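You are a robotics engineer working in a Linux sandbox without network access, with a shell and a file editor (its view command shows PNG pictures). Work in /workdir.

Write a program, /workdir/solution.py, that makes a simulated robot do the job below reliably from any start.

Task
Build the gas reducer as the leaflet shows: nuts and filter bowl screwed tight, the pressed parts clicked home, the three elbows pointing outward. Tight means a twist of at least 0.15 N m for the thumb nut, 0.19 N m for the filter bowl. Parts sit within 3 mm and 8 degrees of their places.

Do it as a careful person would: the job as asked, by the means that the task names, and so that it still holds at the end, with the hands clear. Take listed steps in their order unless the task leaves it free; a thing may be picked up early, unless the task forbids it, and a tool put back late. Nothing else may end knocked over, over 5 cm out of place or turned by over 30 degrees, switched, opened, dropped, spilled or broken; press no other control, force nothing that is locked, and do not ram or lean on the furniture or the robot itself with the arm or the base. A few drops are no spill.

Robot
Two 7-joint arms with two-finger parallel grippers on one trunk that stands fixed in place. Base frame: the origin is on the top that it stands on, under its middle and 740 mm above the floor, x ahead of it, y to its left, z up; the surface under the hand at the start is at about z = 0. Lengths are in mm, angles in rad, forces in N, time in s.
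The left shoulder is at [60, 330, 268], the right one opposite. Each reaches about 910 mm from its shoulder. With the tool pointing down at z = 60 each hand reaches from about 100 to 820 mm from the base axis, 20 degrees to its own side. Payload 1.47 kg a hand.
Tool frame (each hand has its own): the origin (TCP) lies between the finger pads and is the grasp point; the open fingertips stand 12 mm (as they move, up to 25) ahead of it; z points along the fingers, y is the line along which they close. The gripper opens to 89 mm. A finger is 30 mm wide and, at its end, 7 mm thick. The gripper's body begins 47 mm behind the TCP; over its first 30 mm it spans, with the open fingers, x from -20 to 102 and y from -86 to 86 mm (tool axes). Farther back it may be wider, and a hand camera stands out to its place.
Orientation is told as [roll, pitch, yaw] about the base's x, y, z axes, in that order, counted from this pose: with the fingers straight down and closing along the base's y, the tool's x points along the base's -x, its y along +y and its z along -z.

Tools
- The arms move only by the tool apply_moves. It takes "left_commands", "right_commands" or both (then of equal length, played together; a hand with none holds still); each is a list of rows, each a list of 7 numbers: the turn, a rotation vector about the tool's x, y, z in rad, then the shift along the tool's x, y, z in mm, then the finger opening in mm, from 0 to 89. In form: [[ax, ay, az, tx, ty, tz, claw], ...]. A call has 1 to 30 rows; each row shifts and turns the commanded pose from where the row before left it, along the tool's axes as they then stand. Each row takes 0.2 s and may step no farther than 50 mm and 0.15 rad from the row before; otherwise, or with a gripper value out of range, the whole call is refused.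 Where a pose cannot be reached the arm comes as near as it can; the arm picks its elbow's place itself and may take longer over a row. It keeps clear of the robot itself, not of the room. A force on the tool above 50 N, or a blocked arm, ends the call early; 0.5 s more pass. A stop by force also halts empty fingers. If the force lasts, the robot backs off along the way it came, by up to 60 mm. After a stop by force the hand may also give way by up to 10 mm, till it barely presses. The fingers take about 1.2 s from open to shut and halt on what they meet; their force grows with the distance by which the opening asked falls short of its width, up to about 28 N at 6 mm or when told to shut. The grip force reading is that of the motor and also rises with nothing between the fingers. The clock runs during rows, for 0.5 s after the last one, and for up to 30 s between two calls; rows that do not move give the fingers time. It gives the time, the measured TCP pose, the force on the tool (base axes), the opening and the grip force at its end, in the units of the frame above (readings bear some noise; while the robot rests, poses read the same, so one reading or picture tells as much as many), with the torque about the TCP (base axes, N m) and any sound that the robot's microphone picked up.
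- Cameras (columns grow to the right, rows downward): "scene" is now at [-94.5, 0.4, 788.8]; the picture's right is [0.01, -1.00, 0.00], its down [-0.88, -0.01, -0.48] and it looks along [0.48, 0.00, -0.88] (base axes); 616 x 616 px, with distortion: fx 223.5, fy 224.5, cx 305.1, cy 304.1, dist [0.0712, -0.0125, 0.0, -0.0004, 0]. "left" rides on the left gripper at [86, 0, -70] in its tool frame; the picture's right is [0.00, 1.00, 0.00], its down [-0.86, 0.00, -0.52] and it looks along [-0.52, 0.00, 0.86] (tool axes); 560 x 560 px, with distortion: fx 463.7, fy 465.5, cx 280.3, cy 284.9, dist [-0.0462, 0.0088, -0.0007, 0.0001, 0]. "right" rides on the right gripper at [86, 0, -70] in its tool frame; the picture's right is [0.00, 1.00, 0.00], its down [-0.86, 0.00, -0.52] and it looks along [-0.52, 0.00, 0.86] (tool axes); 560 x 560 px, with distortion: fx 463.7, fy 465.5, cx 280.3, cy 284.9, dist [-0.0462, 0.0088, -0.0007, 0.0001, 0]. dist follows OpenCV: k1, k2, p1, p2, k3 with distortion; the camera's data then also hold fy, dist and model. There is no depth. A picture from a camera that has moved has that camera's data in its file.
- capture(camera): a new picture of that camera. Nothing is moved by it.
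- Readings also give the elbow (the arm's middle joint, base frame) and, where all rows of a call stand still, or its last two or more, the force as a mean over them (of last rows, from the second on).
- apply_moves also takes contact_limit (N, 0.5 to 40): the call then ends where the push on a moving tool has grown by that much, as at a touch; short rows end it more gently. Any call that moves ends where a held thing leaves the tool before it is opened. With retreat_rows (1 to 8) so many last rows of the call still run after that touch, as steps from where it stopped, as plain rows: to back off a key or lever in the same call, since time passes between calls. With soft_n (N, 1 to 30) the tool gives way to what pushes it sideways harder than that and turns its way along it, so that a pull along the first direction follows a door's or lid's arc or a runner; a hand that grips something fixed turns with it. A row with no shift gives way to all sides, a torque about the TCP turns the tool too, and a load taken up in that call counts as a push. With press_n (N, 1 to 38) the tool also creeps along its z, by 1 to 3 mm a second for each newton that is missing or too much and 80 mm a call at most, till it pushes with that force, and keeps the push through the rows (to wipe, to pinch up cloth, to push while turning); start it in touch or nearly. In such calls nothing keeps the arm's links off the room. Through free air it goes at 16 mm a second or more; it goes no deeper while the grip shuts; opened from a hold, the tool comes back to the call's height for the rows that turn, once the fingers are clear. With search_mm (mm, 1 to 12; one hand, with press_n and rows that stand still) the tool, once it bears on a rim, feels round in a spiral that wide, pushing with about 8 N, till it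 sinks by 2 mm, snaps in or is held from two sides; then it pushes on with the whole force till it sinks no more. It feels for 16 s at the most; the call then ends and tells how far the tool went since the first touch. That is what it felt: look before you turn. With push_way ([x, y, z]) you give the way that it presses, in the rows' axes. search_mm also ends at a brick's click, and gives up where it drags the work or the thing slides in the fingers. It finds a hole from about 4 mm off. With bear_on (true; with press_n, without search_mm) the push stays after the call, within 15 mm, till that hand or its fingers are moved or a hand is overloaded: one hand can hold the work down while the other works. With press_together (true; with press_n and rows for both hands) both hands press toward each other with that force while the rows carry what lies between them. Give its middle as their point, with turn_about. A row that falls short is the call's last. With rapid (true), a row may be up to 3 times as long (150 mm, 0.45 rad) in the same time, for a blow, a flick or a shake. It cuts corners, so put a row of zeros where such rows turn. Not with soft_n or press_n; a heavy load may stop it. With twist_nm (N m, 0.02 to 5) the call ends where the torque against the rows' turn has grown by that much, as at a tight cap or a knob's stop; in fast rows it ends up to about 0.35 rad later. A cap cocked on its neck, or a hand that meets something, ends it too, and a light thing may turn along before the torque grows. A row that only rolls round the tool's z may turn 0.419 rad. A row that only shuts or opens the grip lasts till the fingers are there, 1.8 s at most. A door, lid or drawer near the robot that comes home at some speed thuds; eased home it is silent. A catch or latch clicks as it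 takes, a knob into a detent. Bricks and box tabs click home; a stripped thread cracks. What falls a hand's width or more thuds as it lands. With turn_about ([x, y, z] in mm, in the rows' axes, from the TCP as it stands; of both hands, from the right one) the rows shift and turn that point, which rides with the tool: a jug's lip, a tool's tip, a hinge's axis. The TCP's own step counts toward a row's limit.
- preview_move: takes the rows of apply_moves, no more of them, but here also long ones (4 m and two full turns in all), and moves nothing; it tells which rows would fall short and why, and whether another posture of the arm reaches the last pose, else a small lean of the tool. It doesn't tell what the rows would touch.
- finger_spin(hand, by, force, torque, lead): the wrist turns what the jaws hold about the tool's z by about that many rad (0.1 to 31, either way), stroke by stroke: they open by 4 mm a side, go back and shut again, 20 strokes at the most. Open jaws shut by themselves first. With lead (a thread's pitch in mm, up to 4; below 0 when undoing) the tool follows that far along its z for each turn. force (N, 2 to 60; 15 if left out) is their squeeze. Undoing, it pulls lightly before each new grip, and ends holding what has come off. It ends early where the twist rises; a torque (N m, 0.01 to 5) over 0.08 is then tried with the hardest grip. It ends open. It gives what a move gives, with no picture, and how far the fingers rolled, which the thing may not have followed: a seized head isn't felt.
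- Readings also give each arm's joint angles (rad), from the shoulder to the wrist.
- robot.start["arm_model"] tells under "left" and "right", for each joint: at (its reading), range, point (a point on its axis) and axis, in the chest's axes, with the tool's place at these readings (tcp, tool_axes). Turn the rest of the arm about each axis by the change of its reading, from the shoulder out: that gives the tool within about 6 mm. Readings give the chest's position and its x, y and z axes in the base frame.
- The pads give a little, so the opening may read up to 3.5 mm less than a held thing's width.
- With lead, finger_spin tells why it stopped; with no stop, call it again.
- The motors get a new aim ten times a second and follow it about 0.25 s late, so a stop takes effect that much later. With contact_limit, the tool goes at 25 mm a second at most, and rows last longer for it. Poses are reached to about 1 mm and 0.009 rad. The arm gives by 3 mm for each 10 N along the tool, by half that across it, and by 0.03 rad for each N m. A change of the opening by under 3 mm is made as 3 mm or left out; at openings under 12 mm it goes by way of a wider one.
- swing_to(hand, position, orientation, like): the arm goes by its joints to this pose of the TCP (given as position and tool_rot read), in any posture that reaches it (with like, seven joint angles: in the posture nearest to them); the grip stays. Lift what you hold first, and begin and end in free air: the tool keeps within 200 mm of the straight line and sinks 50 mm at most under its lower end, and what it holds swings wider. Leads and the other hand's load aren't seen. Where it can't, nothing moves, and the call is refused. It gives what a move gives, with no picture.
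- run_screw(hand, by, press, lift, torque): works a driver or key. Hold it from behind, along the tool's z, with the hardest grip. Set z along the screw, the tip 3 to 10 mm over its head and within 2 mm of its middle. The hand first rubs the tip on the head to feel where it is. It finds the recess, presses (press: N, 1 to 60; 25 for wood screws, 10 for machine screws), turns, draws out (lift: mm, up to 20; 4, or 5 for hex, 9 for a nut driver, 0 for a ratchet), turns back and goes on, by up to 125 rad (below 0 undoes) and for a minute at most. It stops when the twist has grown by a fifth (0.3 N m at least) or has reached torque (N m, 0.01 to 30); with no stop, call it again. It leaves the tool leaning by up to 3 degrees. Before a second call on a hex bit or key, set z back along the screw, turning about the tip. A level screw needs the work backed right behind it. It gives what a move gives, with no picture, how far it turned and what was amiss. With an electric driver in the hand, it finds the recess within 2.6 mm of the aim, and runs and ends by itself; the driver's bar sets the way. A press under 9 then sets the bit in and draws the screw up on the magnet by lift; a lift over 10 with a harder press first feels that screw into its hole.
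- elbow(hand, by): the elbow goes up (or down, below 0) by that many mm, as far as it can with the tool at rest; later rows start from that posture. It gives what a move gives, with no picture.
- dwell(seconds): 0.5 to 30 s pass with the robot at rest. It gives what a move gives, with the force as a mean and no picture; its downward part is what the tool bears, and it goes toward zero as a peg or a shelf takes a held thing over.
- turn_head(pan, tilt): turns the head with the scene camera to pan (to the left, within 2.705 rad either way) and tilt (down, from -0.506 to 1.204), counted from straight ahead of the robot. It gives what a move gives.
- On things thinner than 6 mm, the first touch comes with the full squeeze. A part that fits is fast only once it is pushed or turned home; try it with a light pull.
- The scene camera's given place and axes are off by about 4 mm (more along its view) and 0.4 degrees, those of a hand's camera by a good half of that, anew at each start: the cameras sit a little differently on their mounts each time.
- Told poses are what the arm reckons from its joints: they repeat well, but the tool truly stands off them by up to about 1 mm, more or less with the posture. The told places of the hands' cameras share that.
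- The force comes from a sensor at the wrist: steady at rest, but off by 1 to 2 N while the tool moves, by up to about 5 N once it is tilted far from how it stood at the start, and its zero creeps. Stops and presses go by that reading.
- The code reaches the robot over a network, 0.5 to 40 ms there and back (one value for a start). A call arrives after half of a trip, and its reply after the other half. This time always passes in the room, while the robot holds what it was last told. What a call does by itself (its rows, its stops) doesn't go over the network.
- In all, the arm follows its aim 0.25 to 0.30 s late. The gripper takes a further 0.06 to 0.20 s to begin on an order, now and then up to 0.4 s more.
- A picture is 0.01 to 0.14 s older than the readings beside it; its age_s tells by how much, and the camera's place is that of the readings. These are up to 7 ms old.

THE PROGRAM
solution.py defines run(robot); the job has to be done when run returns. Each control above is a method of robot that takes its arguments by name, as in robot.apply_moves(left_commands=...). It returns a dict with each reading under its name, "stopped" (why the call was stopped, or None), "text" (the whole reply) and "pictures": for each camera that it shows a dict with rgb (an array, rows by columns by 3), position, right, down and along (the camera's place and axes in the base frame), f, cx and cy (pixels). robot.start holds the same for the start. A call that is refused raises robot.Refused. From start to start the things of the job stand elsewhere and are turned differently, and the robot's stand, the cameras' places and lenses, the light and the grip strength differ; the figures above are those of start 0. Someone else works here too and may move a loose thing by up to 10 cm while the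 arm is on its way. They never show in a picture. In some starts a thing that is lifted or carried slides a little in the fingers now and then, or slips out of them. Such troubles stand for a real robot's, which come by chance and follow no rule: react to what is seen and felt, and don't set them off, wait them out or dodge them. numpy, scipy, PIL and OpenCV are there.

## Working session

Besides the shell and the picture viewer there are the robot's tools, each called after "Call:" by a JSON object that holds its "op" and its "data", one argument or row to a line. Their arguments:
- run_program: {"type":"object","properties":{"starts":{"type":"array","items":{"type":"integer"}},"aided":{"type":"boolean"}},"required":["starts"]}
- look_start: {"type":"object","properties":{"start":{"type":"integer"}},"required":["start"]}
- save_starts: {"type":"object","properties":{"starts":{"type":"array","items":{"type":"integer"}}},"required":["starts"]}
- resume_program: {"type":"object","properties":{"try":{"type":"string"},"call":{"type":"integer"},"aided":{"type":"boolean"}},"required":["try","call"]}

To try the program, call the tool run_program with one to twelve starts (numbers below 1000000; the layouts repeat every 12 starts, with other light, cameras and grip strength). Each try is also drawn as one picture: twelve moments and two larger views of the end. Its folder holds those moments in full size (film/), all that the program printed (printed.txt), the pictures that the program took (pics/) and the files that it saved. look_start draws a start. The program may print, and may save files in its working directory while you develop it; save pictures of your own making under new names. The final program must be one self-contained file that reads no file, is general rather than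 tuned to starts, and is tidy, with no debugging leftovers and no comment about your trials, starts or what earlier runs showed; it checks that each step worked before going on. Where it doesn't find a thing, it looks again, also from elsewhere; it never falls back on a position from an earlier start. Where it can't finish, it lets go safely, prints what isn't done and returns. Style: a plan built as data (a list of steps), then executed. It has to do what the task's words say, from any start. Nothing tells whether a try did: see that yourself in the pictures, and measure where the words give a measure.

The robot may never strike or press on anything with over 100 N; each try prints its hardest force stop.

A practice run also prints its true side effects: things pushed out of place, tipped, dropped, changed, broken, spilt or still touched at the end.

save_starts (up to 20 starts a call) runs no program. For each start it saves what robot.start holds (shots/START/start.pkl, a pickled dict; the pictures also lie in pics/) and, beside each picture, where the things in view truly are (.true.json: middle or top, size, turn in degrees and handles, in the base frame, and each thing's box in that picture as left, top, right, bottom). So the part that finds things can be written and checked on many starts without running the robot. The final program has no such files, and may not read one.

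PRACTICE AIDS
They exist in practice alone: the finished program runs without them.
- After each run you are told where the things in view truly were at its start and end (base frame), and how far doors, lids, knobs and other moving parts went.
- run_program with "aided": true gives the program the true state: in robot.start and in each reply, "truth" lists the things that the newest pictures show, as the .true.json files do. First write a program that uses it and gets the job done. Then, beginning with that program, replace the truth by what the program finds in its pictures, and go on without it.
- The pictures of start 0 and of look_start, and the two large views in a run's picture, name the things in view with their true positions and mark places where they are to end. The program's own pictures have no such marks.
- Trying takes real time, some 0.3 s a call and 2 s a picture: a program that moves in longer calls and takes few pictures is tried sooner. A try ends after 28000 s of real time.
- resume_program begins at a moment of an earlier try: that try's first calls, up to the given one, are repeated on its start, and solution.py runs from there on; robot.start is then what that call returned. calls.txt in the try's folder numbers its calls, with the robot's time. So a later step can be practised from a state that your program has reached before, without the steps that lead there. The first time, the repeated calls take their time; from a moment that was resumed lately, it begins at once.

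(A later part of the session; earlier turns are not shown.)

```bash
cd /workdir && cat dev/src/60_job.py
```

```text
# ---------------------------------------------------------------- handling parts

TILTS = (0.0, 0.3, -0.3, 0.45, -0.45, 0.6, -0.6, 0.8, 0.95, 1.08)
SLACKS = (9.0, 5.5, 3.2)  # by how much the fingers open to let go, as the room allows
HIGHEST_RELEASE = 15.0  # over the table, where a tilted hand can't get lower with a part that it has turned over


@dataclass
class Grasp:
    tool: Pose
    pinch: Pinch
    tilt: float
    aside: float
    cramped: bool  # close to the robot, a tilted hand holds back a little and comes and goes aslant
    opening: float = 0.0

    def above(self, by):
        return self.tool.raised(by).shifted(-1.3 * by * self.cramped * self.tool.axis * (1, 1, 0))

    @property
    def headroom(self):
        return max(45.0, TRAVEL_HEIGHT + 3 - lowest(placed(hand_balls(round(self.opening)), self.tool)))

    @property
    def lifted(self):
        return self.above(TRAVEL_HEIGHT + 3)


def grasp_at(pose, pinch, yaw, tilt, aside, cramped=False):
    """The grasp whose pads reach down past the pinch's middle with their end or, if tilted, with a corner."""
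    middle = pose(pinch.middle)
    depth = min(pinch.depth * (1 if abs(pose.axis[2]) > 0.9 else 1.2), middle[2] - 1.6)
    from_side = min(15.0, depth * (0.85 if cramped else 0.5) / max(abs(np.sin(tilt)), 1e-6))
    from_end = (depth - from_side * abs(np.sin(tilt))) / np.cos(tilt)
    R = attitude(yaw, tilt)
    on_pad = vec((from_side - 15) * np.sign(tilt) + aside, 0, tip_reach(pinch.width) - from_end)
    return Grasp(Pose(middle - R @ on_pad, R), pinch, tilt, aside, cramped)


def grasps(pinches, pose, tilts, cramped=False):
    for pinch in pinches:
        if pinch.way is None and abs(pose.axis[2]) > 0.95:
            ways = yaws(24)
        else:
            way = unit(pose.R @ pinch.way if pinch.way else np.cross(pose.axis, EZ))
            ways = yaws(2) + heading(way) - np.pi / 2 if abs(way[2]) < 0.45 else ()
        for yaw, tilt, aside in itertools.product(ways, tilts, {pinch.aside, -pinch.aside}):
            if not (tilt and aside):
                yield grasp_at(pose, pinch, yaw, tilt, aside, cramped and abs(tilt) < 0.7)


def squared(held, pinch):
    """The part's pose in the hand once the pads have closed on it."""
    way = held.R @ pinch.way if pinch.way else EY - held.axis * held.axis[1]
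    middle = held(pinch.middle)
    return held.turned(rotvec(swing(way, EY * np.sign(way[1]))), middle).shifted(-EY * middle[1])


def seen_in_hand(kind, pose, view):
    """A held part's pose, corrected a little, or a lot where the picture shows that it has slid or rolled."""
    middle, pivot = pose(kind.shape.middle), view.tool.R[:, 1]
    sight = unit(middle - view.pose.p)
    own = unit(pose.axis - pivot * (pose.axis @ pivot)) if kind.folds else view.tool.axis
    axes = np.c_[np.cross(pivot, own), pivot, own]
    firm = fit(kind.shape, pose, [view], (1, 1, 1, 0.004, 0.015, 0.008 * bool(kind.folds)), (5, 3, 2), axes=axes)
    guesses = [pose]
    if firm.score < 0.6:
        turns = [0 * own, 0.2 * pivot, -0.2 * pivot] + [own * angle for angle in (-0.2, -0.1, 0.1, 0.2) if kind.folds]
        guesses = [pose.turned(by, middle).raised(-drop) for by in turns for drop in (0, 3, 7)]
    slid = best_fit(fit(kind.shape, guess, [view], (2, 1, 2, 0.02, 0.07, 0.07 * bool(kind.folds)), (10, 6, 4, 3, 2),
                        axes=axes) for guess in guesses)
    change = rotvec(slid.pose.R @ firm.pose.R.T)
    moved = norm(np.cross(slid.pose(kind.shape.middle) - firm.pose(kind.shape.middle), sight))
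    moved += norm(change) * kind.shape.radius
    for f in firm, slid: dbg('hold', (f.pose(kind.shape.middle) - middle) @ view.tool.R, rotvec(f.pose.R @ pose.R.T) @ axes * 57.3, round(f.score, 2))
    if moved > 1 and slid.score > firm.score + max(0.1, 0.7 * norm(change)):
        dbg('slid')
        return slid.pose
    return firm.pose.shifted(sight * (sight @ (middle - firm.pose(kind.shape.middle))))


def room_to_open(tool, width, slack, things):
    """The gap round a hand that lets go here; the palm is to keep farther off than the fingers."""
    balls = placed(np.r_[hand_balls(round(width)), hand_balls(round(width + slack))], tool)
    fingers, palm = balls[balls[:, 3] < 8], balls[balls[:, 3] > 8]
    return min(clearance(fingers, things, 5), lowest(fingers) + 1, clearance(palm, things, 10) - 5, lowest(palm) - 5)


def shortfall(tool, width):
    """By how much a hand has to stay above this pose to keep off the table."""
    balls = placed(hand_balls(round(width)), tool)
    return max(0.0, 0.5 - lowest(balls), 8 - lowest(balls[balls[:, 3] > 8]))


@dataclass
class Move:
    arm: Arm
    grasp: Grasp
    goal: Pose  # of the part
    rise: float  # from how far above the goal it comes straight down
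    price: float
    effort: float
    path: list = None


@dataclass
class Sweep:
    """Tool poses that an empty hand is to go through, coming down on the first."""
    tools: list
    opening: float
    price: float = 0.0
    bearing: bool = False  # whether it presses down as it goes


class Hands(Bench):
    """Picking parts up, carrying them and putting them down."""

    def options(self, part, goals, rise, tilts, things):
        """Moves of the part to one of the (price, pose) goals with room and reach at both ends, the handiest first."""
        kind, ends, options = part.kind, {}, []
        cramped = clearance(placed(kind.shape.balls, part.pose), self.trunk, 40) < 40
        for grasp in grasps(kind.pinches, part.pose, tilts, cramped):
            width = grasp.pinch.width
            for grasp.opening in (width + 14, width + 8):
                balls = placed(hand_balls(round(grasp.opening)), *map(grasp.above, (0, 12, 30, 60)))
                room = clearance(balls, things, 7)
                if room > 4:
                    break
            if room < 1.5 or lowest(balls[balls[:, 3] > 8]) < 6 or clearance(balls, [part.thing], 1) < 0.5:
                continue
            in_part = squared(grasp.tool.inv @ part.pose, grasp.pinch).inv
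            first_price = 4 / room + (grasp.opening < width + 10) * 0.5 + kind.pinches.index(grasp.pinch)
            starts = [(arm, self.effort(arm, grasp.tool), self.staleness(arm, grasp.tool) + 0.6 * (arm not in self.busy))
                      for arm in self.arms]
            for price, goal in goals:
                tool = goal @ in_part
                lean = angle_between(tool.axis, -EZ)
                if lean > 1.0:
                    continue
                key = (*tool.p.round(), *tool.R[:, 1:].ravel().round(2), width)
                if key not in ends:
                    lift = shortfall(tool, width)
                    room = room_to_open(tool.raised(lift), width, SLACKS[-1], things)
                    ends[key] = lift, room, [self.effort(arm, tool) for arm in self.arms]
                lift, room, efforts = ends[key]
                if room > 0.3 and lift < HIGHEST_RELEASE:
                    price += 8 / (room + 0.5) + 4 * (grasp.tilt ** 2 + 1.5 * lean ** 2) + 1.5 * (lean > 0.1) + lift
                    price += first_price + norm(rotvec(tool.R @ grasp.tool.R.T)) / 5
                    goal, tool = goal.raised(lift), tool.raised(lift)
                    options += [(Move(arm, grasp, goal, rise, price + extra + a + b, a + b), tool, key)
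                                for (arm, a, extra), b in zip(starts, efforts)]
        known = {}
        for move, tool, key in sorted(options, key=lambda option: option[0].price):
            grasp, chain = move.grasp, move.arm.chain
            for name, poses in ((id(grasp), (grasp.tool, grasp.lifted)), (key, (tool, tool.raised(rise)))):
                if (chain, name) not in known:
                    known[chain, name] = all(chain.reaches(pose, things) for pose in poses)
                if not known[chain, name]:
                    break
            else:
                yield move, tool

    def choose(self, part, goals, rise, tilts=TILTS, easy=False):
        """The handiest move whose whole path is open; with easy, only one that strains no arm."""
        things, failed = self.things(without=part), []
        for move, tool in self.options(part, goals, rise, tilts, things):
            arm, grasp = move.arm, move.grasp
            if len(failed) > 30:
                break
            alike = sum(other is arm and norm(rotvec(R.T @ grasp.tool.R)) < 0.28 for other, R in failed)
            if alike >= 3 or easy and move.effort > 5:
                continue
            failed.append((arm, grasp.tool.R))
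            loaded = np.r_[hand_balls(round(grasp.pinch.width)), placed(part.kind.shape.balls, tool.inv @ move.goal)]
            there = next(arm.routes(grasp.above(grasp.headroom), self.things(), (grasp.tool, grasp.lifted)), None)
            back = there and next(arm.routes(tool.raised(rise), things, [tool], (grasp.lifted, there[2]), loaded), None)
            if back and not (easy and max(Chain.sprawl(there[2]), Chain.sprawl(back[2])) > 0.8):
                self.use(arm)
                if arm.permits(there[0], [grasp.tool]) and arm.permits(there[0], [grasp.lifted], *back[:2]):
                    move.path = there[0]
                    dbg('move', arm.side, 'yaw', round(grasp.tool.yaw, 2), 'tilt', grasp.tilt, 'open', grasp.opening, 'to', move.goal.p.round(), 'yaw', round(tool.yaw, 2), 'tries', len(failed), 'price', round(move.price, 1), 'effort', round(move.effort, 1), 'sprawl', round(Chain.sprawl(there[2]), 2), round(Chain.sprawl(back[2]), 2))
                    return move
        dbg('no move', len(failed))
        return None

    def still_there(self, part, pose, view, reaches):
        """The part's pose as this picture has it, provided that nobody has moved it."""
        seen = refit(part.kind, pose, [view], reaches, self.things(without=part))
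        worth, shown = self.scan(view).worth(part.kind.shape, seen.pose)
        dbg('there', seen.pose.p - pose.p, round(seen.score, 2), round(worth / max(shown, 1), 2))
        on_body = pose(part.kind.shape.corners)[:, 2].min() > 25
        if seen.score < (0.3 if worth > 0.25 * shown or on_body else 0.55) or norm(seen.pose.p - pose.p) > 5:
            raise Trouble(f"the {part.kind.name} is no longer where it was")
        return seen.pose

    def pick(self, part, move):
        arm, grasp, kind, others = move.arm, move.grasp, part.kind, self.things(without=part)
        self.tried.append((arm, grasp.tool))
        arm.claw = grasp.opening
        arm.travel(move.path, rest=3)
        above = arm.look()
        rocking = 0.003 if abs(part.pose.axis[2]) > 0.999 else 0.08
        pose = self.still_there(part, part.pose, above, (12, 8, 5, 3, 2))
        pose = refit(kind, pose, [above, part.view], (5, 3, 2), others, rocking).pose
        pose = refit(kind, pose, [above], (3, 2), others).pose
        alike = [other.tool for other in grasps([grasp.pinch], pose, [grasp.tilt], grasp.cramped)
                 if other.aside == grasp.aside]
        tool = grasp.tool = min(alike, key=lambda other: norm(other.R - grasp.tool.R), default=grasp.tool)
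        arm.line(grasp.above(grasp.headroom - 10))
        if arm.line(tool, rest=3, contact_limit=6)["stopped"] and arm.pose.p[2] > tool.p[2] + 1.5:
            raise Trouble(f"the fingers met something over the {kind.name}")
        between = arm.look()
        self.still_there(part, pose, between, (8, 5, 3, 2))
        freedom = (3, 3, 0.5 + 10 * rocking, rocking, rocking, 0.05 if kind.folds or rocking > 0.01 else 0)
        pose = fit(kind.shape, pose, [above, between], freedom, (5, 3, 2, 2), others).pose
        dbg('between', pose(kind.shape.middle), 'up', pose.R[2], 'off', arm.pose.p - tool.p)
        held = squared(arm.pose.inv @ pose, grasp.pinch)
        arm.grip(grasp.pinch.width - grasp.pinch.squeeze)
        dbg('width', round(arm.width - grasp.pinch.width, 1))
        if not -3.2 < arm.width - grasp.pinch.width < 4.8:
            arm.grip(grasp.opening)
            raise Trouble(f"the fingers did not close on the {kind.name} as they should")
        self.loose.remove(part)
        arm.load = Part(kind, held)
        self.carry(arm, straight(arm.aim, grasp.lifted, step=20), rest=0)

    def carry(self, arm, path, rest=3):
        name, width = arm.load.kind.name, arm.width
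        try:
            arm.travel(path, rest)
        except Trouble:
            if arm.load:
                raise
        if not arm.load or arm.width < width - 4:
            arm.load = None
            raise Trouble(f"the {name} slipped out of the fingers")

    def bring(self, arm, goal, rise):
        """Carries the held part to rise above the goal and sees how it sits in the fingers there."""
        tool = goal @ arm.load.pose.inv
        path = arm.route(tool.raised(rise), self.things(), [tool])
        if not path:
            self.park(arm)
            self.use(arm)
            path = arm.load and arm.route(tool.raised(rise), self.things(), [tool])
        if not path:
            raise Trouble("the part could not be brought to its place")
        self.carry(arm, path)
        view = arm.look()
        arm.load.pose = arm.pose.inv @ seen_in_hand(arm.load.kind, arm.pose @ arm.load.pose, view)
        return view

    def let_go(self, arm):
        """Opens the fingers and lifts them off; returns where the part was left."""
        part, things = Part(arm.load.kind, arm.pose @ arm.load.pose), self.things()
        slack = next((s for s in SLACKS if room_to_open(arm.pose, arm.width, s, things) > 2), SLACKS[-1])
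        arm.grip(arm.width + slack)
        arm.load = None
        rows = arm.rows([arm.aim.raised(up) for up in (5, 12, 24, 38, 52)]) + arm.still(1)
        arm.claw = min(89.0, arm.claw + 20)
        arm.send(rows + arm.still(3))
        return part

    def free_spots(self, part):
        """Places on the table with room round them, the roomiest in both arms' reach first."""
        things, spots = self.things(without=part), []
        for x, y in itertools.product(range(165, 481, 35), range(-450, 451, 35)):
            spot = vec(x, y + self.body.p[1], 0)
            room = clearance(np.array([(*spot[:2], 8, 0)]), things, 130)
            reach = [norm(spot - arm.chain.foot) for arm in self.arms]
            if room > part.kind.shape.radius + 22 and cv2.pointPolygonTest(self.outline, tuple(spot[:2]), True) > 90:
                spots.append((min(abs(r - 450) for r in reach) / 3 + max(0, max(reach) - 680) / 3 - room, spot))
        chosen = []
        for _, spot in sorted(spots, key=first):
            if all(norm(spot - other) > 90 for other in chosen):
                chosen.append(spot)
        return chosen[:6]

    def set_down(self, arm, goal):
        self.bring(arm, goal, TRAVEL_HEIGHT + 3)
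        tool = goal @ arm.load.pose.inv
        arm.line(Pose((*tool.p[:2], arm.aim.p[2]), tool.R))
        if arm.line(tool.raised(4), contact_limit=5)["stopped"]:
            raise Trouble("something is in the way on the table")
        arm.feel(tool.raised(-5))
        if arm.load:
            part = self.let_go(arm)
            self.loose.append(Part(part.kind, part.pose, {part.kind: 1.0}))

    def put_aside(self, arm):
        """Lays what the hand holds on the table, the way up that comes easiest."""
        load, things, options = arm.load, self.things(), []
        for rank, spot in enumerate(self.free_spots(load)):
            for rest, spin, yaw in itertools.product(load.kind.rests, yaws(load.kind.folds or 24), yaws(8)):
                goal = load.kind.shape.resting(turn(EZ * yaw) @ rest @ turn(EZ * spin), spot)
                tool = goal @ load.pose.inv
                lean = angle_between(tool.axis, -EZ)
                if lean < 1.2 and abs(tool.R[2, 1]) < 0.3 and (not spin or abs(rest[2, 2]) < 0.99):
                    lift = shortfall(tool, arm.width)
                    price = self.effort(arm, tool) + lean + rank / 2 + 2 * (not load.kind.usual(rest)) + lift / 3
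                    options.append((price + 3 * abs(tool.R[2, 1]), goal.raised(lift), tool.raised(lift)))
        for _, goal, tool in sorted(options, key=first)[:60]:
            if (room_to_open(tool, arm.width, SLACKS[-1], things) > 0 and arm.chain.reaches(tool, things)
                    and arm.route(tool.raised(TRAVEL_HEIGHT + 3), things, [tool], tries=2)):
                return self.set_down(arm, goal)
        raise Trouble(f"there is no place to put the {load.kind.name} down")

    def detour(self, part, aims):
        """A move to where, and as, the part can be taken to its aims(pose); failing that, one that raises it."""
        kind, things, spots = part.kind, self.things(without=part), self.free_spots(part)
        now = min(kind.rests, key=lambda rest: norm(rest[2] - part.pose.R[2]) if kind.folds == 1
                  else abs(rest[2, 2] - part.pose.axis[2]))
        if kind.folds != 1 and abs(now[2, 2]) < 0.99:
            now = now @ turn(EZ * (heading(now[2]) - heading(part.pose.R[2])))
        better = [rest for rest in kind.rests
                  if rest[2, 2] > now[2, 2] + 0.2 and (kind.usual(rest) or abs(rest[2, 2]) < 0.1)][:3]
        for final, rests in ((True, [now] + better), (False, better)):
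            goals = []
            for (rank, spot), rest in itertools.product(enumerate(spots), rests):
                plain = abs(rest[2, 2]) > 0.95 and not kind.folds
                for yaw in yaws(1 if plain else 8):
                    goal = kind.shape.resting(turn(EZ * yaw) @ rest, spot)
                    onward = next(self.options(Part(kind, goal), *aims(goal), things), None) if final else None
                    if (onward or not final) and norm(spot - part.middle) + 60 * norm(goal.axis - part.pose.axis) > 50:
                        price = rank / 3 + (onward[0].price + onward[0].effort if onward else 0)
                        goals.append([(price, goal.turned(EZ * spin, spot)) for spin in yaws(12 if plain else 1)])
            goals.sort(key=lambda alike: alike[0][0])
            move = goals and self.choose(part, sum(goals[:16 if final else 48], []), TRAVEL_HEIGHT + 3)
            if move:
                return move
        return None

    def stand_over(self, sweeps, without, frame=Pose()):
        """Brings a hand over the start of the handiest of the sweeps; returns that arm and that sweep."""
        things, options = self.things(without), []
        for sweep in sweeps:
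            tools = [frame @ tool for tool in sweep.tools]
            balls = hand_balls(round(sweep.opening))
            hover = tools[0].raised(max(45.0, TRAVEL_HEIGHT + 3 - lowest(placed(balls, tools[0]))))
            swept = placed(balls, *tools, tools[0].raised(8), tools[0].raised(20), hover)
            room = min(clearance(swept, things, 6), lowest(swept))
            for arm in self.arms if room > 0.8 else ():
                price = sweep.price + self.effort(arm, tools[0]) + self.effort(arm, tools[-1]) + self.staleness(arm, hover)
                price += 4 / room + (arm not in self.busy) + abs(wrap(hover.yaw - arm.pose.yaw)) / 3
                options.append((price, arm, sweep, hover, tools))
        in_reach = (option for option in sorted(options, key=first) if option[1].chain.reaches(option[4][0], things))
        for _, arm, sweep, hover, tools in itertools.islice(in_reach, 24):
            if self.go(arm, hover, tools):
                return arm, sweep
        raise Trouble(f"the {without.kind.name} cannot be reached from above")

    def nudges(self, part):
        """Sweeps of the shut fingertips that move a part into the open, from behind it or bearing on its top."""
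        shape, things = part.kind.shape, self.things(without=part)
        corners, foot = part.pose(shape.corners), part.pose(shape.weight_centre) * (1, 1, 0)
        top = corners[:, 2].max()
        for angle in yaws(16):
            way = toward(angle)
            gaps = [clearance(placed(shape.balls, part.pose.shifted(way * by).raised(4)), things, 90)
                    for by in (0, 6, 20, 40)]
            if min(gaps[1:]) < min(gaps[0] - 0.5, 15):
                continue
            gain = 2 * sum(np.sqrt(np.abs(gaps)))
            for roll, height in itertools.product(yaws(4), (3, PLATE_TOP + 2.5, BLOCK_TOP + 2.5)):
                behind = ((foot - corners) @ way).max() + 9.5 + 8.5 * abs(np.cos(roll))
                start = Pose(foot - way * behind, attitude(angle + roll)).raised(height + tip_reach(0))
                if height < top - 3:
                    yield Sweep([start.shifted(way * by) for by in (0, 15, 30, 50)], 0, 3 * abs(np.cos(roll)) - gain)
            for roll, lean in itertools.product(yaws(4), (0, 0.6, -0.6)):
                R = attitude(angle + roll) @ turn(EX * lean)
                start = Pose(foot - R @ vec(0, 6.5 * np.sign(lean), tip_reach(0)), R).raised(top)
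                price = 14 + 3 * abs(np.cos(roll) if lean else np.sin(roll)) + 4 * bool(lean)
                yield Sweep([start.shifted(way * by) for by in (0, 20, 40)], 0, price - gain, bearing=True)

    def nudge_clear(self, part):
        """Moves a part away from what it lies against."""
        arm, sweep = self.stand_over(self.nudges(part), part)
        self.still_there(part, part.pose, arm.look(), (12, 8, 5, 3, 2))
        start, end = sweep.tools[0], sweep.tools[-1]
        arm.grip(0)
        arm.line(start.raised(5 * sweep.bearing), rest=2, contact_limit=4)
        if not sweep.bearing:
            arm.line(arm.aim.shifted(end.p - start.p), rest=2, contact_limit=6)
            arm.line(arm.aim.shifted(unit(start.p - end.p) * 3))
        elif arm.feel(start.raised(-4)):
            rows = arm.rows(straight(arm.aim, arm.aim.shifted(end.p - start.p), 2))
            arm.send(arm.still(4) + rows + arm.still(2), press_n=4, push_way=(-arm.pose.R[2]).tolist())
            arm.relax()
        arm.rise(TRAVEL_HEIGHT, rest=2)
        part.pose = part.pose.shifted((end.p - start.p) * 0.75)
```

```bash
cd /workdir && cat dev/src/70_build.py
```

```text
# ---------------------------------------------------------------- building

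class Job(Hands):
    """The actions that the plan is made of."""

    def __init__(self, robot):
        super().__init__(robot)
        self.last_seen = None  # where to begin looking for the part in work
        self.astray = None  # that part, where it was left askew on the body

    @property
    def clicked(self):
        """Whether the part in work has been heard to snap home."""
        return any(arm.clicks for arm in self.arms)

    def prepare(self):
        def all_found():
            kinds = [part.kind for part in self.loose if part.whole]
            return all(kinds.count(kind) >= sum(step.kind is kind for step in PLAN) for kind in KINDS)

        self.find_fixtures()
        views = [view for arm in self.arms for view in self.calibrate(arm)]
        guesses = [self.fixtures[LEAFLET].shifted((x, y, 0)) for x in (-8, 4) for y in (-12, 0, 12)]
        found = best_fit(fit(LEAFLET, guess, views, (10, 10, 0, 0, 0, 0.03), (25, 15, 8, 4, 2)) for guess in guesses)
        dbg('leaflet', found.pose.p, found.pose.p - self.fixtures[LEAFLET].p, round(found.score, 2), round(found.shown))
        if found.score > 0.42 and found.shown > 400:
            self.fixtures[LEAFLET] = found.pose
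        self.survey(self.body((-60, 0, 0)), 380, all_found)

    def sight_body(self, arm, view):
        """Corrects the body's place as this camera sees it from here."""
        others = self.assembly() + ([(arm.load.kind.shape, arm.pose @ arm.load.pose)] if arm.load else [])
        found = fit(BODY, self.body, [view], (2, 2, 0.7, 0, 0, 0.01), (8, 5, 3, 2), others)
        dbg('body', found.pose.p, round(found.pose.yaw, 4), round(found.score, 2), round(found.shown))
        if found.score > 0.35 and found.shown > 400:
            self.fixtures[BODY] = found.pose

    def top_near(self, step):
        """The height of the tallest thing over which the step's part comes down."""
        tops = [step.mouth]
        for shape, pose in [(BODY, Pose())] + [(done.kind.shape, pose) for done, pose in self.built.items()]:
            points = pose(shape.balls[:, :3])
            tops += list(points[np.linalg.norm(points[:, :2] - step.place, axis=1) < step.kind.shape.radius + 8, 2])
        return max(tops)

    def aims(self, step, pose):
        """The priced poses in which a part that now lies like this may be let go, the rise over them and the tilts."""
        kind = step.kind
        if "point" in step.then:
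            turns = [(abs(yaw) + bool(yaw), yaw) for yaw in np.arange(-3, 4) / 3]
        else:
            turns = [(0, yaw + (0 if kind.folds else pose.yaw)) for yaw in yaws(kind.folds or 24)]
        height = step.seat + step.proud
        if pose.axis[2] < 0.9:
            height = max(height, step.mouth - 5)
        goals = [(price, self.body @ step.at(height, yaw)) for price, yaw in turns]
        return goals, max(self.top_near(step) + 16, TRAVEL_HEIGHT) - height, (0.0,) if kind in UPRIGHT_ONLY else TILTS

    def held_height(self, arm):
        if not arm.load:
            raise Trouble("the part left the fingers on its way in")
        return (self.body.inv @ arm.pose @ arm.load.pose).p[2]

    def insert(self, step, move):
        """Brings the held part over its place and feels it in."""
        arm, wanted, rest = move.arm, self.body.inv @ move.goal, step.seat + step.proud
        for _ in range(3):
            self.sight_body(arm, self.bring(arm, self.body @ wanted, move.rise))
            tool = self.body @ wanted @ arm.load.pose.inv
            if room_to_open(tool, arm.width, 0, self.things()) < -0.5:
                raise Trouble(f"the {step.kind.name} sits askew in the fingers")
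            arm.line(tool.raised(move.rise - 2))
            arm.line(tool.raised(self.top_near(step) + 3 - wanted.p[2]), step=10, rest=2)
            stopped = arm.feel(tool.raised(rest - 3.5 - wanted.p[2]))
            dbg('touch', stopped, (self.body.inv @ arm.pose @ arm.load.pose).p - step.at(rest).p if arm.load else None)
            for leeway in (step.leeway, 1.3, 1.3):
                before = self.held_height(arm)
                if not stopped or before < rest + leeway or step.snug:
                    break
                reply = arm.send(arm.still(4), press_n=6, search_mm=4, push_way=(-arm.pose.R[2]).tolist())
                dbg('search', (self.body.inv @ arm.pose @ arm.load.pose).p - step.at(rest).p if arm.load else None, str(reply['stopped'])[28:90])
                if self.held_height(arm) > before - 2:
                    break
            for force in (5, 10, 15, 20, 25, 30, 35) if step.snug else ():
                if step.seat < self.held_height(arm) < step.mouth + 1 - force / 8 and not arm.clicks:
                    arm.push(force)
                    dbg('pushed', force, (self.body.inv @ arm.pose @ arm.load.pose).p - step.at(rest).p if arm.load else None, arm.force, arm.clicks)
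            entered = self.held_height(arm) < max(rest + 1.5, rest + step.leeway, step.mouth - 3)
            arm.relax()
            dbg('relaxed', (self.body.inv @ arm.pose @ arm.load.pose).p - step.at(rest).p if arm.load else None, arm.force - arm.unloaded)
            self.held_height(arm)
            if entered:
                return
            self.carry(arm, straight(arm.aim, Pose((*arm.aim.p[:2], tool.p[2] + move.rise), arm.aim.R), step=10))
        raise Trouble(f"the {step.kind.name} does not go in")

    def measure(self, step, views, yaw):
        """The fit, in the body's frame, of the part that should stand at its place with about this yaw."""
        shape, spin = step.kind.shape, 0.1 * bool(step.kind.folds)
        others = [(BODY, Pose())] + [(done.kind.shape, pose) for done, pose in self.built.items() if done is not step]

        def best(guesses, shift=0.3, tilt=0.015):
            return best_fit(fit(shape, guess, views, (shift, shift, 1.5, tilt, tilt, spin), (7, 5, 3, 2), others,
                                pivot=shape.middle * EZ) for guess in guesses)

        if spin:
            turns = yaw + np.arange(-5, 6) * 0.07
            yaw = best(flat_pose(*step.place, step.seat + step.proud / 2, angle) for angle in turns).pose.yaw
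        upright = [flat_pose(*step.place, height, yaw) for height in np.arange(step.seat, step.seat + step.proud + 6, 2.5)]
        found = best(upright)
        if found.score < 0.6:
            leaning = [pose.turned(toward(way) * 0.18, pose.p) for pose in upright[::2] for way in yaws(6)]
            askew = best(upright + leaning * (len(views) > 1), 1.5, 0.08)
            found = askew if askew.score > found.score + 0.06 else found
        dbg('measure', len(views), found.pose.p - step.at(step.seat).p, found.pose.axis[:2] * 57.3, 'yaw', round(wrap(found.pose.yaw - step.yaw) * 57.3, 1), round(found.score, 2), round(found.shown))
        return found

    def examine(self, arm, step):
        """Makes sure that the step's part stands in its place, looking from other sides where in doubt."""
        pose, view, views = self.built[step], arm.look(), []
        for turned in (None, 1.6, -3.2):
            if turned:
                top = self.body(pose((0, 0, 2 * step.kind.shape.half[2] + 2)))
                view = self.watch(top, 200, along=[arm.pose.yaw + turned], arms=[arm]) or view
            self.sight_body(arm, view)
            views.append(view.within(self.body))
            found = self.measure(step, views, pose.yaw)
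            if found.score > 0.45 and step.admits(found.pose):
                self.built[step] = found.pose
                return
        del self.built[step]
        if found.score > 0.45:
            self.astray = Part(step.kind, self.body @ found.pose, {step.kind: 1.0}, view=view)
            self.loose.append(self.astray)
            raise Trouble(f"the {step.kind.name} stands askew")
        raise Trouble(f"the {step.kind.name} does not show in its place")

    def fetch(self, step):
        """Finds the step's part and takes it in a grip that suits its place, laying it differently first if need be."""
        aims = partial(self.aims, step)
        for laid in range(5):
            part, self.astray = self.astray or self.find(step.kind, self.last_seen), None
            self.last_seen = part.middle
            for arm in self.busy:
                if arm.drift > 1.3:
                    self.park(arm)
            move = self.choose(part, *aims(part.pose), easy=laid < 2)
            detour = None if move else self.detour(part, aims)
            move = move or detour or self.choose(part, *aims(part.pose))
            if not move:
                self.nudge_clear(part)
                continue
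            self.pick(part, move)
            if not detour:
                return move
            self.last_seen = move.goal.p
            self.set_down(move.arm, move.goal)
        raise Trouble(f"no grip was found for the {step.kind.name}")

    def set_in(self, step):
        move = self.fetch(step)
        for arm in self.arms:
            arm.clicks = 0
        try:
            self.insert(step, move)
            left_at = self.let_go(move.arm).pose
        except Trouble as trouble:
            if move.arm.load or norm((move.arm.pose.p - move.goal.p)[:2]) > 40:
                raise
            print(f"{step.kind.name}: {trouble} over its place")
            left_at = move.goal
            move.arm.rise(max(3.0, move.goal.p[2] + move.rise + 35 - move.arm.pose.p[2]))
            move.arm.grip(move.grasp.pinch.width + 29)
        self.built[step] = self.body.inv @ left_at
        self.examine(move.arm, step)

    def attend(self, step, sweeps):
        """Stands over the handiest of the sweeps, given in the body's frame, and looks at the body from there."""
        arm, sweep = self.stand_over(sweeps, step, self.body)
        self.sight_body(arm, arm.look())
        arm.grip(sweep.opening)
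        return arm, sweep

    def straddle(self, step, sweeps):
        """Lowers the open fingers round the step's part, to the start of the handiest of the sweeps."""
        arm, sweep = self.attend(step, sweeps)
        tool = self.body @ sweep.tools[0]
        arm.line(tool.raised(30))
        if arm.line(tool, rest=2, contact_limit=5)["stopped"]:
            raise Trouble(f"the fingers met something beside the {step.kind.name}")
        return arm, sweep

    def turnings(self, step):
        """Ways to turn an elbow in its port outward, wholly or in part."""
        height, error = self.built[step].p[2], wrap(self.built[step].yaw - step.yaw)
        shares = (0, 0.3, 0.5, 0.7) if abs(error) > 0.4 else (0,)
        for pinch, yaw, aside, left in itertools.product(step.kind.pinches[:2], yaws(2), (0, 6, -6, 10, -10), shares):
            hold = grasp_at(Pose(), pinch, yaw, 0.0, aside).tool
            yield Sweep([step.at(height, angle) @ hold for angle in np.linspace(error, error * left, 8)],
                        pinch.width + 7, 6 * left + abs(aside) / 10 + 2 * step.kind.pinches.index(pinch))

    def point(self, step):
        """Turns an elbow in its port till it points outward."""
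        for _ in range(6):
            if abs(wrap(self.built[step].yaw - step.yaw)) < (0.13 if self.clicked else 0.05):
                return
            if self.clicked:
                break
            arm, sweep = self.straddle(step, self.turnings(step))
            arm.grip(sweep.opening - 11)
            arm.send(arm.rows(through([arm.aim] + [self.body @ tool for tool in sweep.tools[1:]])) + arm.still(2))
            arm.load = Part(step.kind, sweep.tools[0].inv @ self.built.pop(step))
            self.built[step] = self.body.inv @ self.let_go(arm).pose
            self.examine(arm, step)
        raise Trouble(f"the {step.kind.name} does not turn to point outward")

    def press(self, step):
        """Presses on the part's top with the shut fingers, harder and harder, till it clicks."""
        if self.clicked:
            return
        top = self.built[step]((0, 0, 2 * step.kind.shape.half[2])) + EZ * tip_reach(0)
        to_go = max(0.5, self.built[step].p[2] - step.seat)
        arm, sweep = self.attend(step, [Sweep([Pose(top - EZ * down, attitude(yaw)) for down in (0, to_go)], 0)
                                        for yaw in yaws(16)])
        tool = self.body @ sweep.tools[0]
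        arm.line(tool.raised(6), step=15, rest=2)
        arm.feel(tool.raised(-5))
        dbg('top', round(self.body.inv(arm.pose.p)[2] - tip_reach(0) - 2 * step.kind.shape.half[2] - step.seat, 2))
        for force in (12, 18, 24, 29, 34, 38, 38):
            if not arm.clicks:
                arm.push(force)
                dbg('pressed', force, round(self.body.inv(arm.pose.p)[2] - tip_reach(0) - 2 * step.kind.shape.half[2] - step.seat, 2), arm.force, arm.clicks)
        if arm.clicks:
            arm.push(15)
        arm.relax()
        arm.line(tool.raised(25), step=10, rest=2)
        arm.grip(50)
        self.examine(arm, step)
        if not arm.clicks:
            raise Trouble(f"the {step.kind.name} did not click")

    def screw(self, step):
        """Runs a nut or the bowl down its thread and tightens it."""
        pinch, height = step.kind.pinches[0], self.built[step].p[2]
        to_go, tight = height - step.seat, 0
        arm, sweep = self.straddle(step, [Sweep([grasp.tool, grasp.tool.raised(-to_go)], pinch.width + 9)
                                          for grasp in grasps([pinch], step.at(height), [0.0])])
        seated = sweep.tools[-1]
        for _ in range(6):
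            reply = arm.note(self.robot.finger_spin(hand=arm.side, by=25, force=20, lead=step.pitch,
                                                    torque=step.torque * TORQUE_MARGIN))
            dbg('spun', self.body.inv(arm.pose.p) - seated.p, reply.get('fingers rolled'), reply['stopped'])
            to_go = max(0.0, to_go - step.pitch * reply["fingers rolled"] / (2 * np.pi))
            tight = tight + 1 if "torque" in (reply["stopped"] or "") else 0
            if tight == 2:
                break
            arm.line(self.body @ seated.raised(to_go), rest=2)
        arm.rise(50, rest=3)
        self.examine(arm, step)
        if tight < 2 or self.built[step].p[2] > step.seat + 2.2:
            raise Trouble(f"the {step.kind.name} did not come tight on its seat")

    def recover(self):
        """Frees the hands after something has gone wrong."""
        for arm in self.busy:
            self.last_seen = arm.pose.p * (1, 1, 0)
            self.withdraw(arm)
            if arm.load:
                self.put_aside(arm)

    def carry_out(self, step):
        """Does one step of the plan, trying again where it can; tells whether it is done."""
        self.last_seen, self.tried = self.body(step.at(0).p), []
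        for attempt in range(ATTEMPTS):
            try:
                dbg('=====', step.kind.name)
                if attempt:
                    self.recover()
                for arm in self.busy:
                    if arm.drift > 1.3 or attempt > 2:
                        self.park(arm)
                if step not in self.built:
                    self.set_in(step)
                for action in step.then:
                    getattr(self, action)(step)
                return True
            except (Trouble, self.robot.Refused) as trouble:
                print(f"{step.kind.name}: {trouble}")
        return False

    def stand_back(self):
        for action in (self.recover, *(lambda arm=arm: self.park(arm) for arm in self.busy)):
            try:
                action()
            except (Trouble, self.robot.Refused) as trouble:
                print(trouble)


def run(robot):
    job, to_do = Job(robot), list(PLAN)
    try:
        job.prepare()
        while to_do and job.carry_out(to_do[0]):
            to_do.pop(0)
    except (Trouble, robot.Refused) as trouble:
        print(trouble)
    job.stand_back()
    print("Not done: " + ", ".join(step.kind.name for step in to_do) if to_do else "The gas reducer is built.")
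```

```bash
cd /workdir && cat dev/src/35_scan.py; cat dev/harness.py
```

```text
# ---------------------------------------------------------------- finding things in a picture

@dataclass(eq=False)
class Part:
    kind: Kind
    pose: Pose
    odds: dict = field(default_factory=dict)  # how well each kind matches what was seen, 1 for the best
    whole: bool = True
    view: View = None

    @property
    def thing(self):
        return self.kind.shape, self.pose

    @property
    def middle(self):
        return self.pose(self.kind.shape.middle)

    def overlaps(self, other):
        return norm((self.middle - other.middle)[:2]) < 0.6 * (self.kind.shape.radius + other.kind.shape.radius)


def pieces_of(things):
    return [(piece, pose) for shape, pose in things for piece in shape.pieces]


def table_outline(view):
    """The corners of the wooden top."""
    grid = np.stack(np.meshgrid(np.arange(-300, 1100, 5), np.arange(-1200, 1200, 5), 0.0), -1)[:, :, 0]
    wood = ndimage.binary_opening(view.sample(view.likeness("wood"), view.project(grid)) > 0.6, iterations=3)
    labels, count = ndimage.label(wood)
    if not count:
        return None
    largest = labels == np.bincount(labels[wood]).argmax()
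    return cv2.boxPoints(cv2.minAreaRect(grid[largest][:, :2].astype(np.float32)))


def floor_under(point, fixtures):
    """The height of what a loose part at this point lies on."""
    for shape, pose in fixtures:
        ground = shape.pieces[0].corners.reshape(-1, 3)
        x, y, _ = pose.inv(point)
        if shape in (BODY, BLOCK) and (ground.min(0)[:2] < (x, y)).all() and ((x, y) < ground.max(0)[:2]).all():
            return float(ground[:, 2].max())
    return 0.0


def refit(kind, pose, views, reaches, others=(), rocking=0.0):
    """Fits a part that rests on something; with rocking it may also stand higher, lower or aslant."""
    spins = kind.folds or abs(pose.axis[2]) < 0.98
    freedom = (5, 5, rocking * 20, rocking, rocking, 0.2 if spins else 0)
    return fit(kind.shape, pose, views, freedom, reaches, others)


def shows_hollow(view, pose):
    """Whether what is taken for the bowl's closed end is so much darker than its wall that it must be the open one."""
    points, normals, _, _ = BOWL.shape.patches
    facing = (unit(pose.inv(view.pose.p) - points) * normals).sum(1) > 0.3
    radii, reds = np.linalg.norm(points[:, :2], axis=1), view.sample(view.soft, view.project(pose(points)))[:, 0]
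    end, wall = reds[facing & (radii < 13) & (normals[:, 2] > 0.9)], reds[facing & (radii > 18)]
    return len(end) > 0 and len(wall) > 0 and np.percentile(end, 25) < 0.31 * np.median(wall)


class Scan:
    """A picture set against what is known to be in it; screens hide the table, fixtures may have parts on them."""

    def __init__(self, view, outline, screens, fixtures=()):
        self.view, self.fixtures = view, list(fixtures)
        self.open = self.on_table(outline) & ~view.covered(pieces_of([*screens, *view.fingers]), 6 if view.tool else 2)
        self.open[[0, -1]] = self.open[:, [0, -1]] = False
        self.backdrop = view.likeness("wood")
        pieces = pieces_of(fixtures)
        for colour in {piece.colour for piece, _ in pieces}:
            there = view.covered([(piece, pose) for piece, pose in pieces if piece.colour == colour], 3)
            alike = ("grey", "black", "white", colour)
            self.backdrop = np.maximum(self.backdrop, there * np.minimum(sum(map(view.likeness, alike)), 1))
        self.gain = lru_cache(maxsize=None)(self.gain)

    def on_table(self, outline):
        columns, rows = (np.arange(1.5, size, 4) for size in self.view.size)
        points = self.view.on_level(np.stack(np.meshgrid(columns, rows), -1))[:, :2] - outline.mean(0)
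        sides = np.diff(outline[:3], axis=0)
        inside = (np.abs(points @ unit(sides).T) < np.linalg.norm(sides, axis=1) / 2 - 12).all(1)
        return np.kron(inside.reshape(len(rows), -1), np.ones((4, 4), bool))

    def shows(self, points, margin=4):
        """Which points are in plain sight, with so many pixels to spare."""
        room = cv2.distanceTransform(self.open.astype(np.uint8), cv2.DIST_L2, 3)
        return (self.view.sample(room, self.view.project(points)) > margin) & self.view.sees(points, self.fixtures)

    def gain(self, colour):
        """How much better this colour accounts for each pixel than what is known."""
        return (0.8 * self.view.likeness(colour) + 0.2 - self.backdrop) * self.open

    def marks(self, colour):
        """Like gain, but black counts on the grey fixtures too, where it is clearly darker than what is round it."""
        if colour != "black":
            return self.gain(colour)
        view = self.view
        lightness = TINT_LEAST[0] + view.tints[0] * TINT_SPREAD[0] / 3
        around = np.minimum(ndimage.grey_closing(lightness, int(30 * view.focal[0] / view.pose.p[2])), -0.3)
        known = view.covered([entry for entry in pieces_of(self.fixtures) if entry[0].colour == colour], 3)
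        dark = view.likeness(colour) * np.clip((around - lightness) / 0.45, 0, 1)
        return np.float32(np.maximum(self.gain(colour), (1.8 * dark - 0.8) * (self.open & ~known)))

    def placings(self, shape, turns, near, reach, floor=0.0):
        """For each turn of the shape: the area that it accounts for at best within reach, and its pose there."""
        view = self.view
        points, normals, colours, _ = shape.patches
        centre, eye = view.project(near[None])[0], view.pose.p
        cell = shape.spacing * 1.3
        step = cell * view.focal[0] / view.pose.inv(vec(*near[:2], shape.half[2]))[2]
        half, slide = int(shape.radius * 1.5 / cell) + 1, int(reach / cell) + 1
        offsets = np.arange(-half - slide, half + slide + 1) * step
        grid = np.stack(np.meshgrid(offsets, offsets), -1) + centre
        gains = [sum(view.sample(self.gain(colour), grid + np.multiply(shift, step)) / 4
                     for shift in itertools.product((-0.25, 0.25), repeat=2)) for colour in shape.palette]
        for R in turns:
            height = shape.resting(R, near, floor)(shape.middle)[2]
            pose = shape.resting(R, eye + (near - eye) * (height - eye[2]) / (near[2] - eye[2]), floor)
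            facing = ((pose.inv(eye) - points) * normals).sum(1) > 0
            local = (view.pose.inv @ pose)(points[facing])
            order = np.argsort(-local[:, 2])
            i, j = np.clip(((view.pixels(local[order]) - centre) / step).round().astype(int) + half, 0, 2 * half).T
            stamp = np.full((2 * half + 1,) * 2, -1)
            stamp[j, i] = colours[facing][order]
            areas = sum(cv2.matchTemplate(gain, np.float32(stamp == k), cv2.TM_CCORR) for k, gain in enumerate(gains))
            _, area, _, place = cv2.minMaxLoc(areas)
            middle = view.on_level(centre + np.subtract(place, slide) * step, height)[0]
            yield area * cell ** 2, shape.resting(R, middle, floor)

    def worth(self, shape, pose):
        """The area that the shape accounts for in this pose, and the area that it shows."""
        points, normals, colours, areas = shape.patches
        areas = areas * (unit(pose.inv(self.view.pose.p) - points) * normals).sum(1)
        shown = areas > 0
        shown[shown] = self.view.sees(pose(points[shown]), [(shape, pose), *self.fixtures])
        pixels = self.view.project(pose(points[shown]))
        gains = sum(self.view.sample(self.gain(name), pixels) * (colours[shown] == k)
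                    for k, name in enumerate(shape.palette))
        return float(gains @ areas[shown]), float(areas[shown].sum())

    def locate(self, shape, places):
        """The fit of a large thing that stands roughly square to the robot and near one of the places."""
        turns = [turn(EZ * yaw) for yaw in np.linspace(-0.6, 0.6, 13)]
        hits = [max(self.placings(shape, turns[::3], place, 110), key=first) for place in places]
        fits = []
        for _, pose in sorted(hits, key=first)[-6:]:
            area, pose = max(self.placings(shape, turns, pose(shape.middle), 40), key=first)
            found = fit(shape, pose, [self.view], (15, 15, 0, 0, 0, 0.1), (5, 3, 2))
            fits.append((area * found.score ** 2, found))
        return max(fits, key=first)[1]

    def identify(self, blob, kinds):
        """The part that best accounts for a patch of pixels, if any does."""
        view = self.view
        pixels = np.argwhere(blob)[:, ::-1]
        near = view.on_level(pixels.mean(0), 10)[0]
        floor = floor_under(near, self.fixtures)
        scale = view.focal[0] / view.pose.inv(near)[2]
        area, reach = len(pixels) / scale ** 2, np.ptp(pixels, axis=0).max() / scale / 2 + 6
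        hits = []
        for kind in kinds:
            alike = np.max([self.gain(colour)[blob] for colour in kind.shape.palette], 0).mean()
            if alike < 0.33 or kind.shape.radius ** 2 > 6 * area:
                continue
            for rest in kind.rests:
                headings = yaws(24)
                if abs(rest[2, 2]) > 0.99:
                    headings = headings / kind.folds if kind.folds else [0]
                turns = [turn(EZ * yaw) @ rest for yaw in headings]
                usual = kind.usual(rest)
                found = sorted(self.placings(kind.shape, turns, near, reach, floor), key=first, reverse=True)
                other_way = [hit for hit in found if norm(rotvec(hit[1].R.T @ found[0][1].R)) > 2.5]
                hits += [(worth * (1 if usual else 0.88), kind, pose, usual) for worth, pose in found[:1] + other_way[:1]]
        hits.sort(key=first, reverse=True)
        fits = []
        for rough, kind, pose, usual in hits[:8]:
            if rough > max(0.72 * hits[0][0], 25):
                found = refit(kind, pose, [view], (2 + 2 * scale, 2 + scale, 2), self.fixtures)
                worth, shown = self.worth(kind.shape, found.pose)
                if worth > 0.3 * shown and found.score > 0.25:
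                    fits.append((worth * (0.3 + found.score) * (1 if usual else 0.88), kind, found.pose))
        if not fits:
            return None
        best, kind, pose = max(fits, key=first)
        if kind is BOWL and shows_hollow(view, pose):
            pose = refit(kind, kind.turned_over(pose), [view], (2 + scale, 2), self.fixtures).pose
        odds = {other: worth / best for worth, other, _ in sorted(fits, key=first)}
        return Part(kind, pose, odds, bool(self.open[ndimage.binary_dilation(blob, iterations=4)].all()))

    def parts(self, kinds):
        colours = {colour for kind in kinds for colour in kind.shape.palette}
        strange = cv2.GaussianBlur(np.max([self.gain(colour) for colour in colours], 0), (0, 0), 1.2)
        left, found = strange > 0.3, []
        least = 25 * (self.view.focal[0] / self.view.pose.p[2]) ** 2
        for _ in range(30):
            labels, count = ndimage.label(left)
            sizes = np.bincount(labels[left], minlength=1)
            if sizes.max() < least:
                break
            blob = labels == sizes.argmax()
            part = self.identify(blob, kinds)
            taken = self.view.covered(pieces_of([part.thing]), 3) if part else blob
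            if part and (taken & blob).any():
                found.append(part)
                for colour in colours:
                    self.gain(colour)[taken] = 0
            left &= ~(taken if (taken & blob).any() else blob)
        return found


def any_turns(kind):
    """Turns, evenly spread, that cover every way in which the part can lean."""
    tilts = [turn(EZ * yaw) @ turn(EY * lean) for lean in np.linspace(0, np.pi, 9)
             for yaw in yaws(max(1, round(16 * np.sin(lean))))]
    spins = yaws(16)[:16 // kind.folds if kind.folds else 1]
    return [R @ turn(EZ * spin) for R in tilts for spin in spins if R[2, 2] > -0.1 or not kind.reversible]


def fit_any_way(kind, centre, views, marks, others):
    """The fit of a part that lies near the centre; marks holds each view's map for each of the part's colours."""
    shape = kind.shape
    stride = len(shape.patches[0]) // 250 + 1
    points, normals, colours, areas = (array[::stride] for array in shape.patches)
    places = centre + np.array(list(itertools.product(np.linspace(-0.35, 0.35, 5), repeat=3))) * shape.radius
    pixels, hits = [view.project(places) for view in views], []
    for R in any_turns(kind):
        worth = np.zeros(len(places))
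        for view, maps, there in zip(views, marks, pixels):
            shown = areas * (normals @ R.T @ unit(view.pose.p - centre))
            front = shown > 0
            stamp = view.project(centre + (points[front] - shape.weight_centre) @ R.T) - view.project(centre)
            x, y = np.clip((there[:, None] + stamp).round(), 0, view.size - 1).astype(int).transpose(2, 0, 1)
            worth += maps[colours[front], y, x] @ shown[front]
        hits.append((worth.max(), Pose(places[worth.argmax()] - R @ shape.weight_centre, R)))
    freedom = (3, 3, 3, 0.2, 0.2, 0.2)
    fits = [fit(shape, pose, views, freedom, (6, 3, 2), others) for _, pose in sorted(hits, key=first)[-24:]]
    poses = [found.pose for found in sorted(fits, key=lambda found: found.score)[-3:]]
    poses += [kind.turned_over(pose) for pose in poses if not kind.reversible]
    return best_fit(fit(shape, pose, views, freedom, (5, 3, 2, 2), others) for pose in poses)


def find_fallen(kind, scans):
    """The best fit, in pictures from several sides, of a part that has fallen onto one of their fixtures."""
    shape, fixtures, views = kind.shape, scans[0].fixtures, [scan.view for scan in scans]
    marks = [np.array([scan.marks(colour) for colour in shape.palette]) for scan in scans]
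    tops = np.vstack([pose(stand.patches[0][stand.patches[1][:, 2] > 0.5]) for stand, pose in fixtures])
    cells = np.vstack([tops + EZ * height for height in (shape.half.min(), shape.half.max())])
    cells = np.unique((cells / 4).round(), axis=0) * 4
    votes, voters = np.zeros((2, len(cells)))
    for view, maps in zip(views, marks):
        blurred = cv2.GaussianBlur(maps.max(0), (0, 0), 0.2 * shape.radius * view.focal[0] / view.pose.p[2])
        seen = view.sees(cells, fixtures)
        votes, voters = votes + seen * view.sample(blurred, view.project(cells)), voters + seen
    votes, fits = votes / (voters + 1), [Fit(Pose(), 0.0, 0.0)]
    while len(fits) < 7 and votes.max() > 0.2 and fits[-1].score < 0.65:
        centre = cells[votes.argmax()]
        votes[np.linalg.norm(cells - centre, axis=1) < shape.radius] = 0
        found = fit_any_way(kind, centre, views, marks, fixtures)
        plain = found.shown > 12 * shape.radius
        fits.append(found if plain else fits[0])
        dbg('fallen', centre, found.pose(shape.middle), found.pose.R[2], round(found.score, 2), round(found.shown / shape.radius))
    return best_fit(fits)




# ================= development harness (not part of the final program)
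import pickle as _pk, time as _tm, sys as _sys
np.set_printoptions(precision=2, suppress=True, linewidth=170)
class _Tap:
    def __init__(s, robot):
        s._r = robot; s.start = robot.start; s.Refused = robot.Refused; s.n = 0; s.shots = []; s.f = open('log.txt', 'w'); s.truth = {}; s.t0=_tm.time(); s.wait=0
    def __getattr__(s, name):
        fn = getattr(s._r, name)
        def call(**kw):
            short = {k: (v if not k.endswith('commands') else (len(v), np.round(np.sum(v, 0)[:6], 2).tolist(), v[-1][6])) for k, v in kw.items()}
            t=_tm.time()
            try: r = fn(**kw)
            except s.Refused as e:
                s.f.write(f'REFUSED {name} {short} {e}\n'); raise
            finally: s.wait+=_tm.time()-t
            s.n += 1
            h = kw.get('hand') or next((k[:-9] for k in kw if k.endswith('_commands')), None)
            extra = [l for l in r['text'].split('\n') if not l.startswith(('left_', 'right_', 'time', 'chest', 'head', 'left joints', 'right joints'))]
            st = ''
            if h and h + '_position' in r:
                st = ' '.join(str(r[h + '_' + k]).replace(' ', '') for k in ('position', 'tool_rot', 'wrist_force', 'moment', 'grip_width', 'grip_force')) + ' q' + str(np.round(r[h + '_joint angles'], 1).tolist()).replace(' ', '')
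            if name == 'capture': st = f'#{len(s.shots)}'; extra = []; s.shots.append(dict(n=s.n, cam=kw['camera'], truth=r.get('truth')))
            s.f.write(f"{s.n} t{r.get('time')} {name} {str(short).replace(' ','').replace('_commands','')} -> {st} {' | '.join(extra)}\n"); s.f.flush()
            return r
        return call
_TAP = None
_look = Arm.look
def _look2(self):
    v = _look(self); v.index = len(_TAP.shots) - 1; v.truth = _TAP.shots[-1]['truth']
    _TAP.shots[-1].update(tool=(self.pose.p, self.pose.R), opening=self.width, q=self.q, mount=(self.mount.error.p, self.mount.error.R), by=_sys._getframe(1).f_code.co_name)
    return v
Arm.look = _look2
_prepare = Job.prepare
def _prepare2(self):
    _prepare(self); P = lambda p: (p.p, p.R)
    _pk.dump(dict(start={k: v for k, v in self.robot.start.items() if k != 'pictures'}, outline=self.outline, fixtures={n: P(self.fixtures[s]) for n, s in (('BODY', BODY), ('BLOCK', BLOCK), ('LEAFLET', LEAFLET)) if s in self.fixtures},
                  loose=[(p.kind.name, P(p.pose), p.whole) for p in self.loose]), open('state.pkl', 'wb'))
Job.prepare = _prepare2
_print = print
def print(*a, quiet=False, sep=" "):
    if _TAP: _TAP.f.write('## ' + ' '.join(map(str, a)) + '\n'); _TAP.f.flush()
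    if not quiet: _print(*a, sep=sep)
def dbg(*a): print(*a, quiet=True)
_inner = run
def run(robot):
    global _TAP
    _TAP = _Tap(robot)
    try: _inner(_TAP)
    finally:
        _pk.dump(_TAP.shots, open('shots.pkl', 'wb')); print(f'real {_tm.time()-_TAP.t0:.0f}s, in calls {_TAP.wait:.0f}s, pictures {len(_TAP.shots)}')
```

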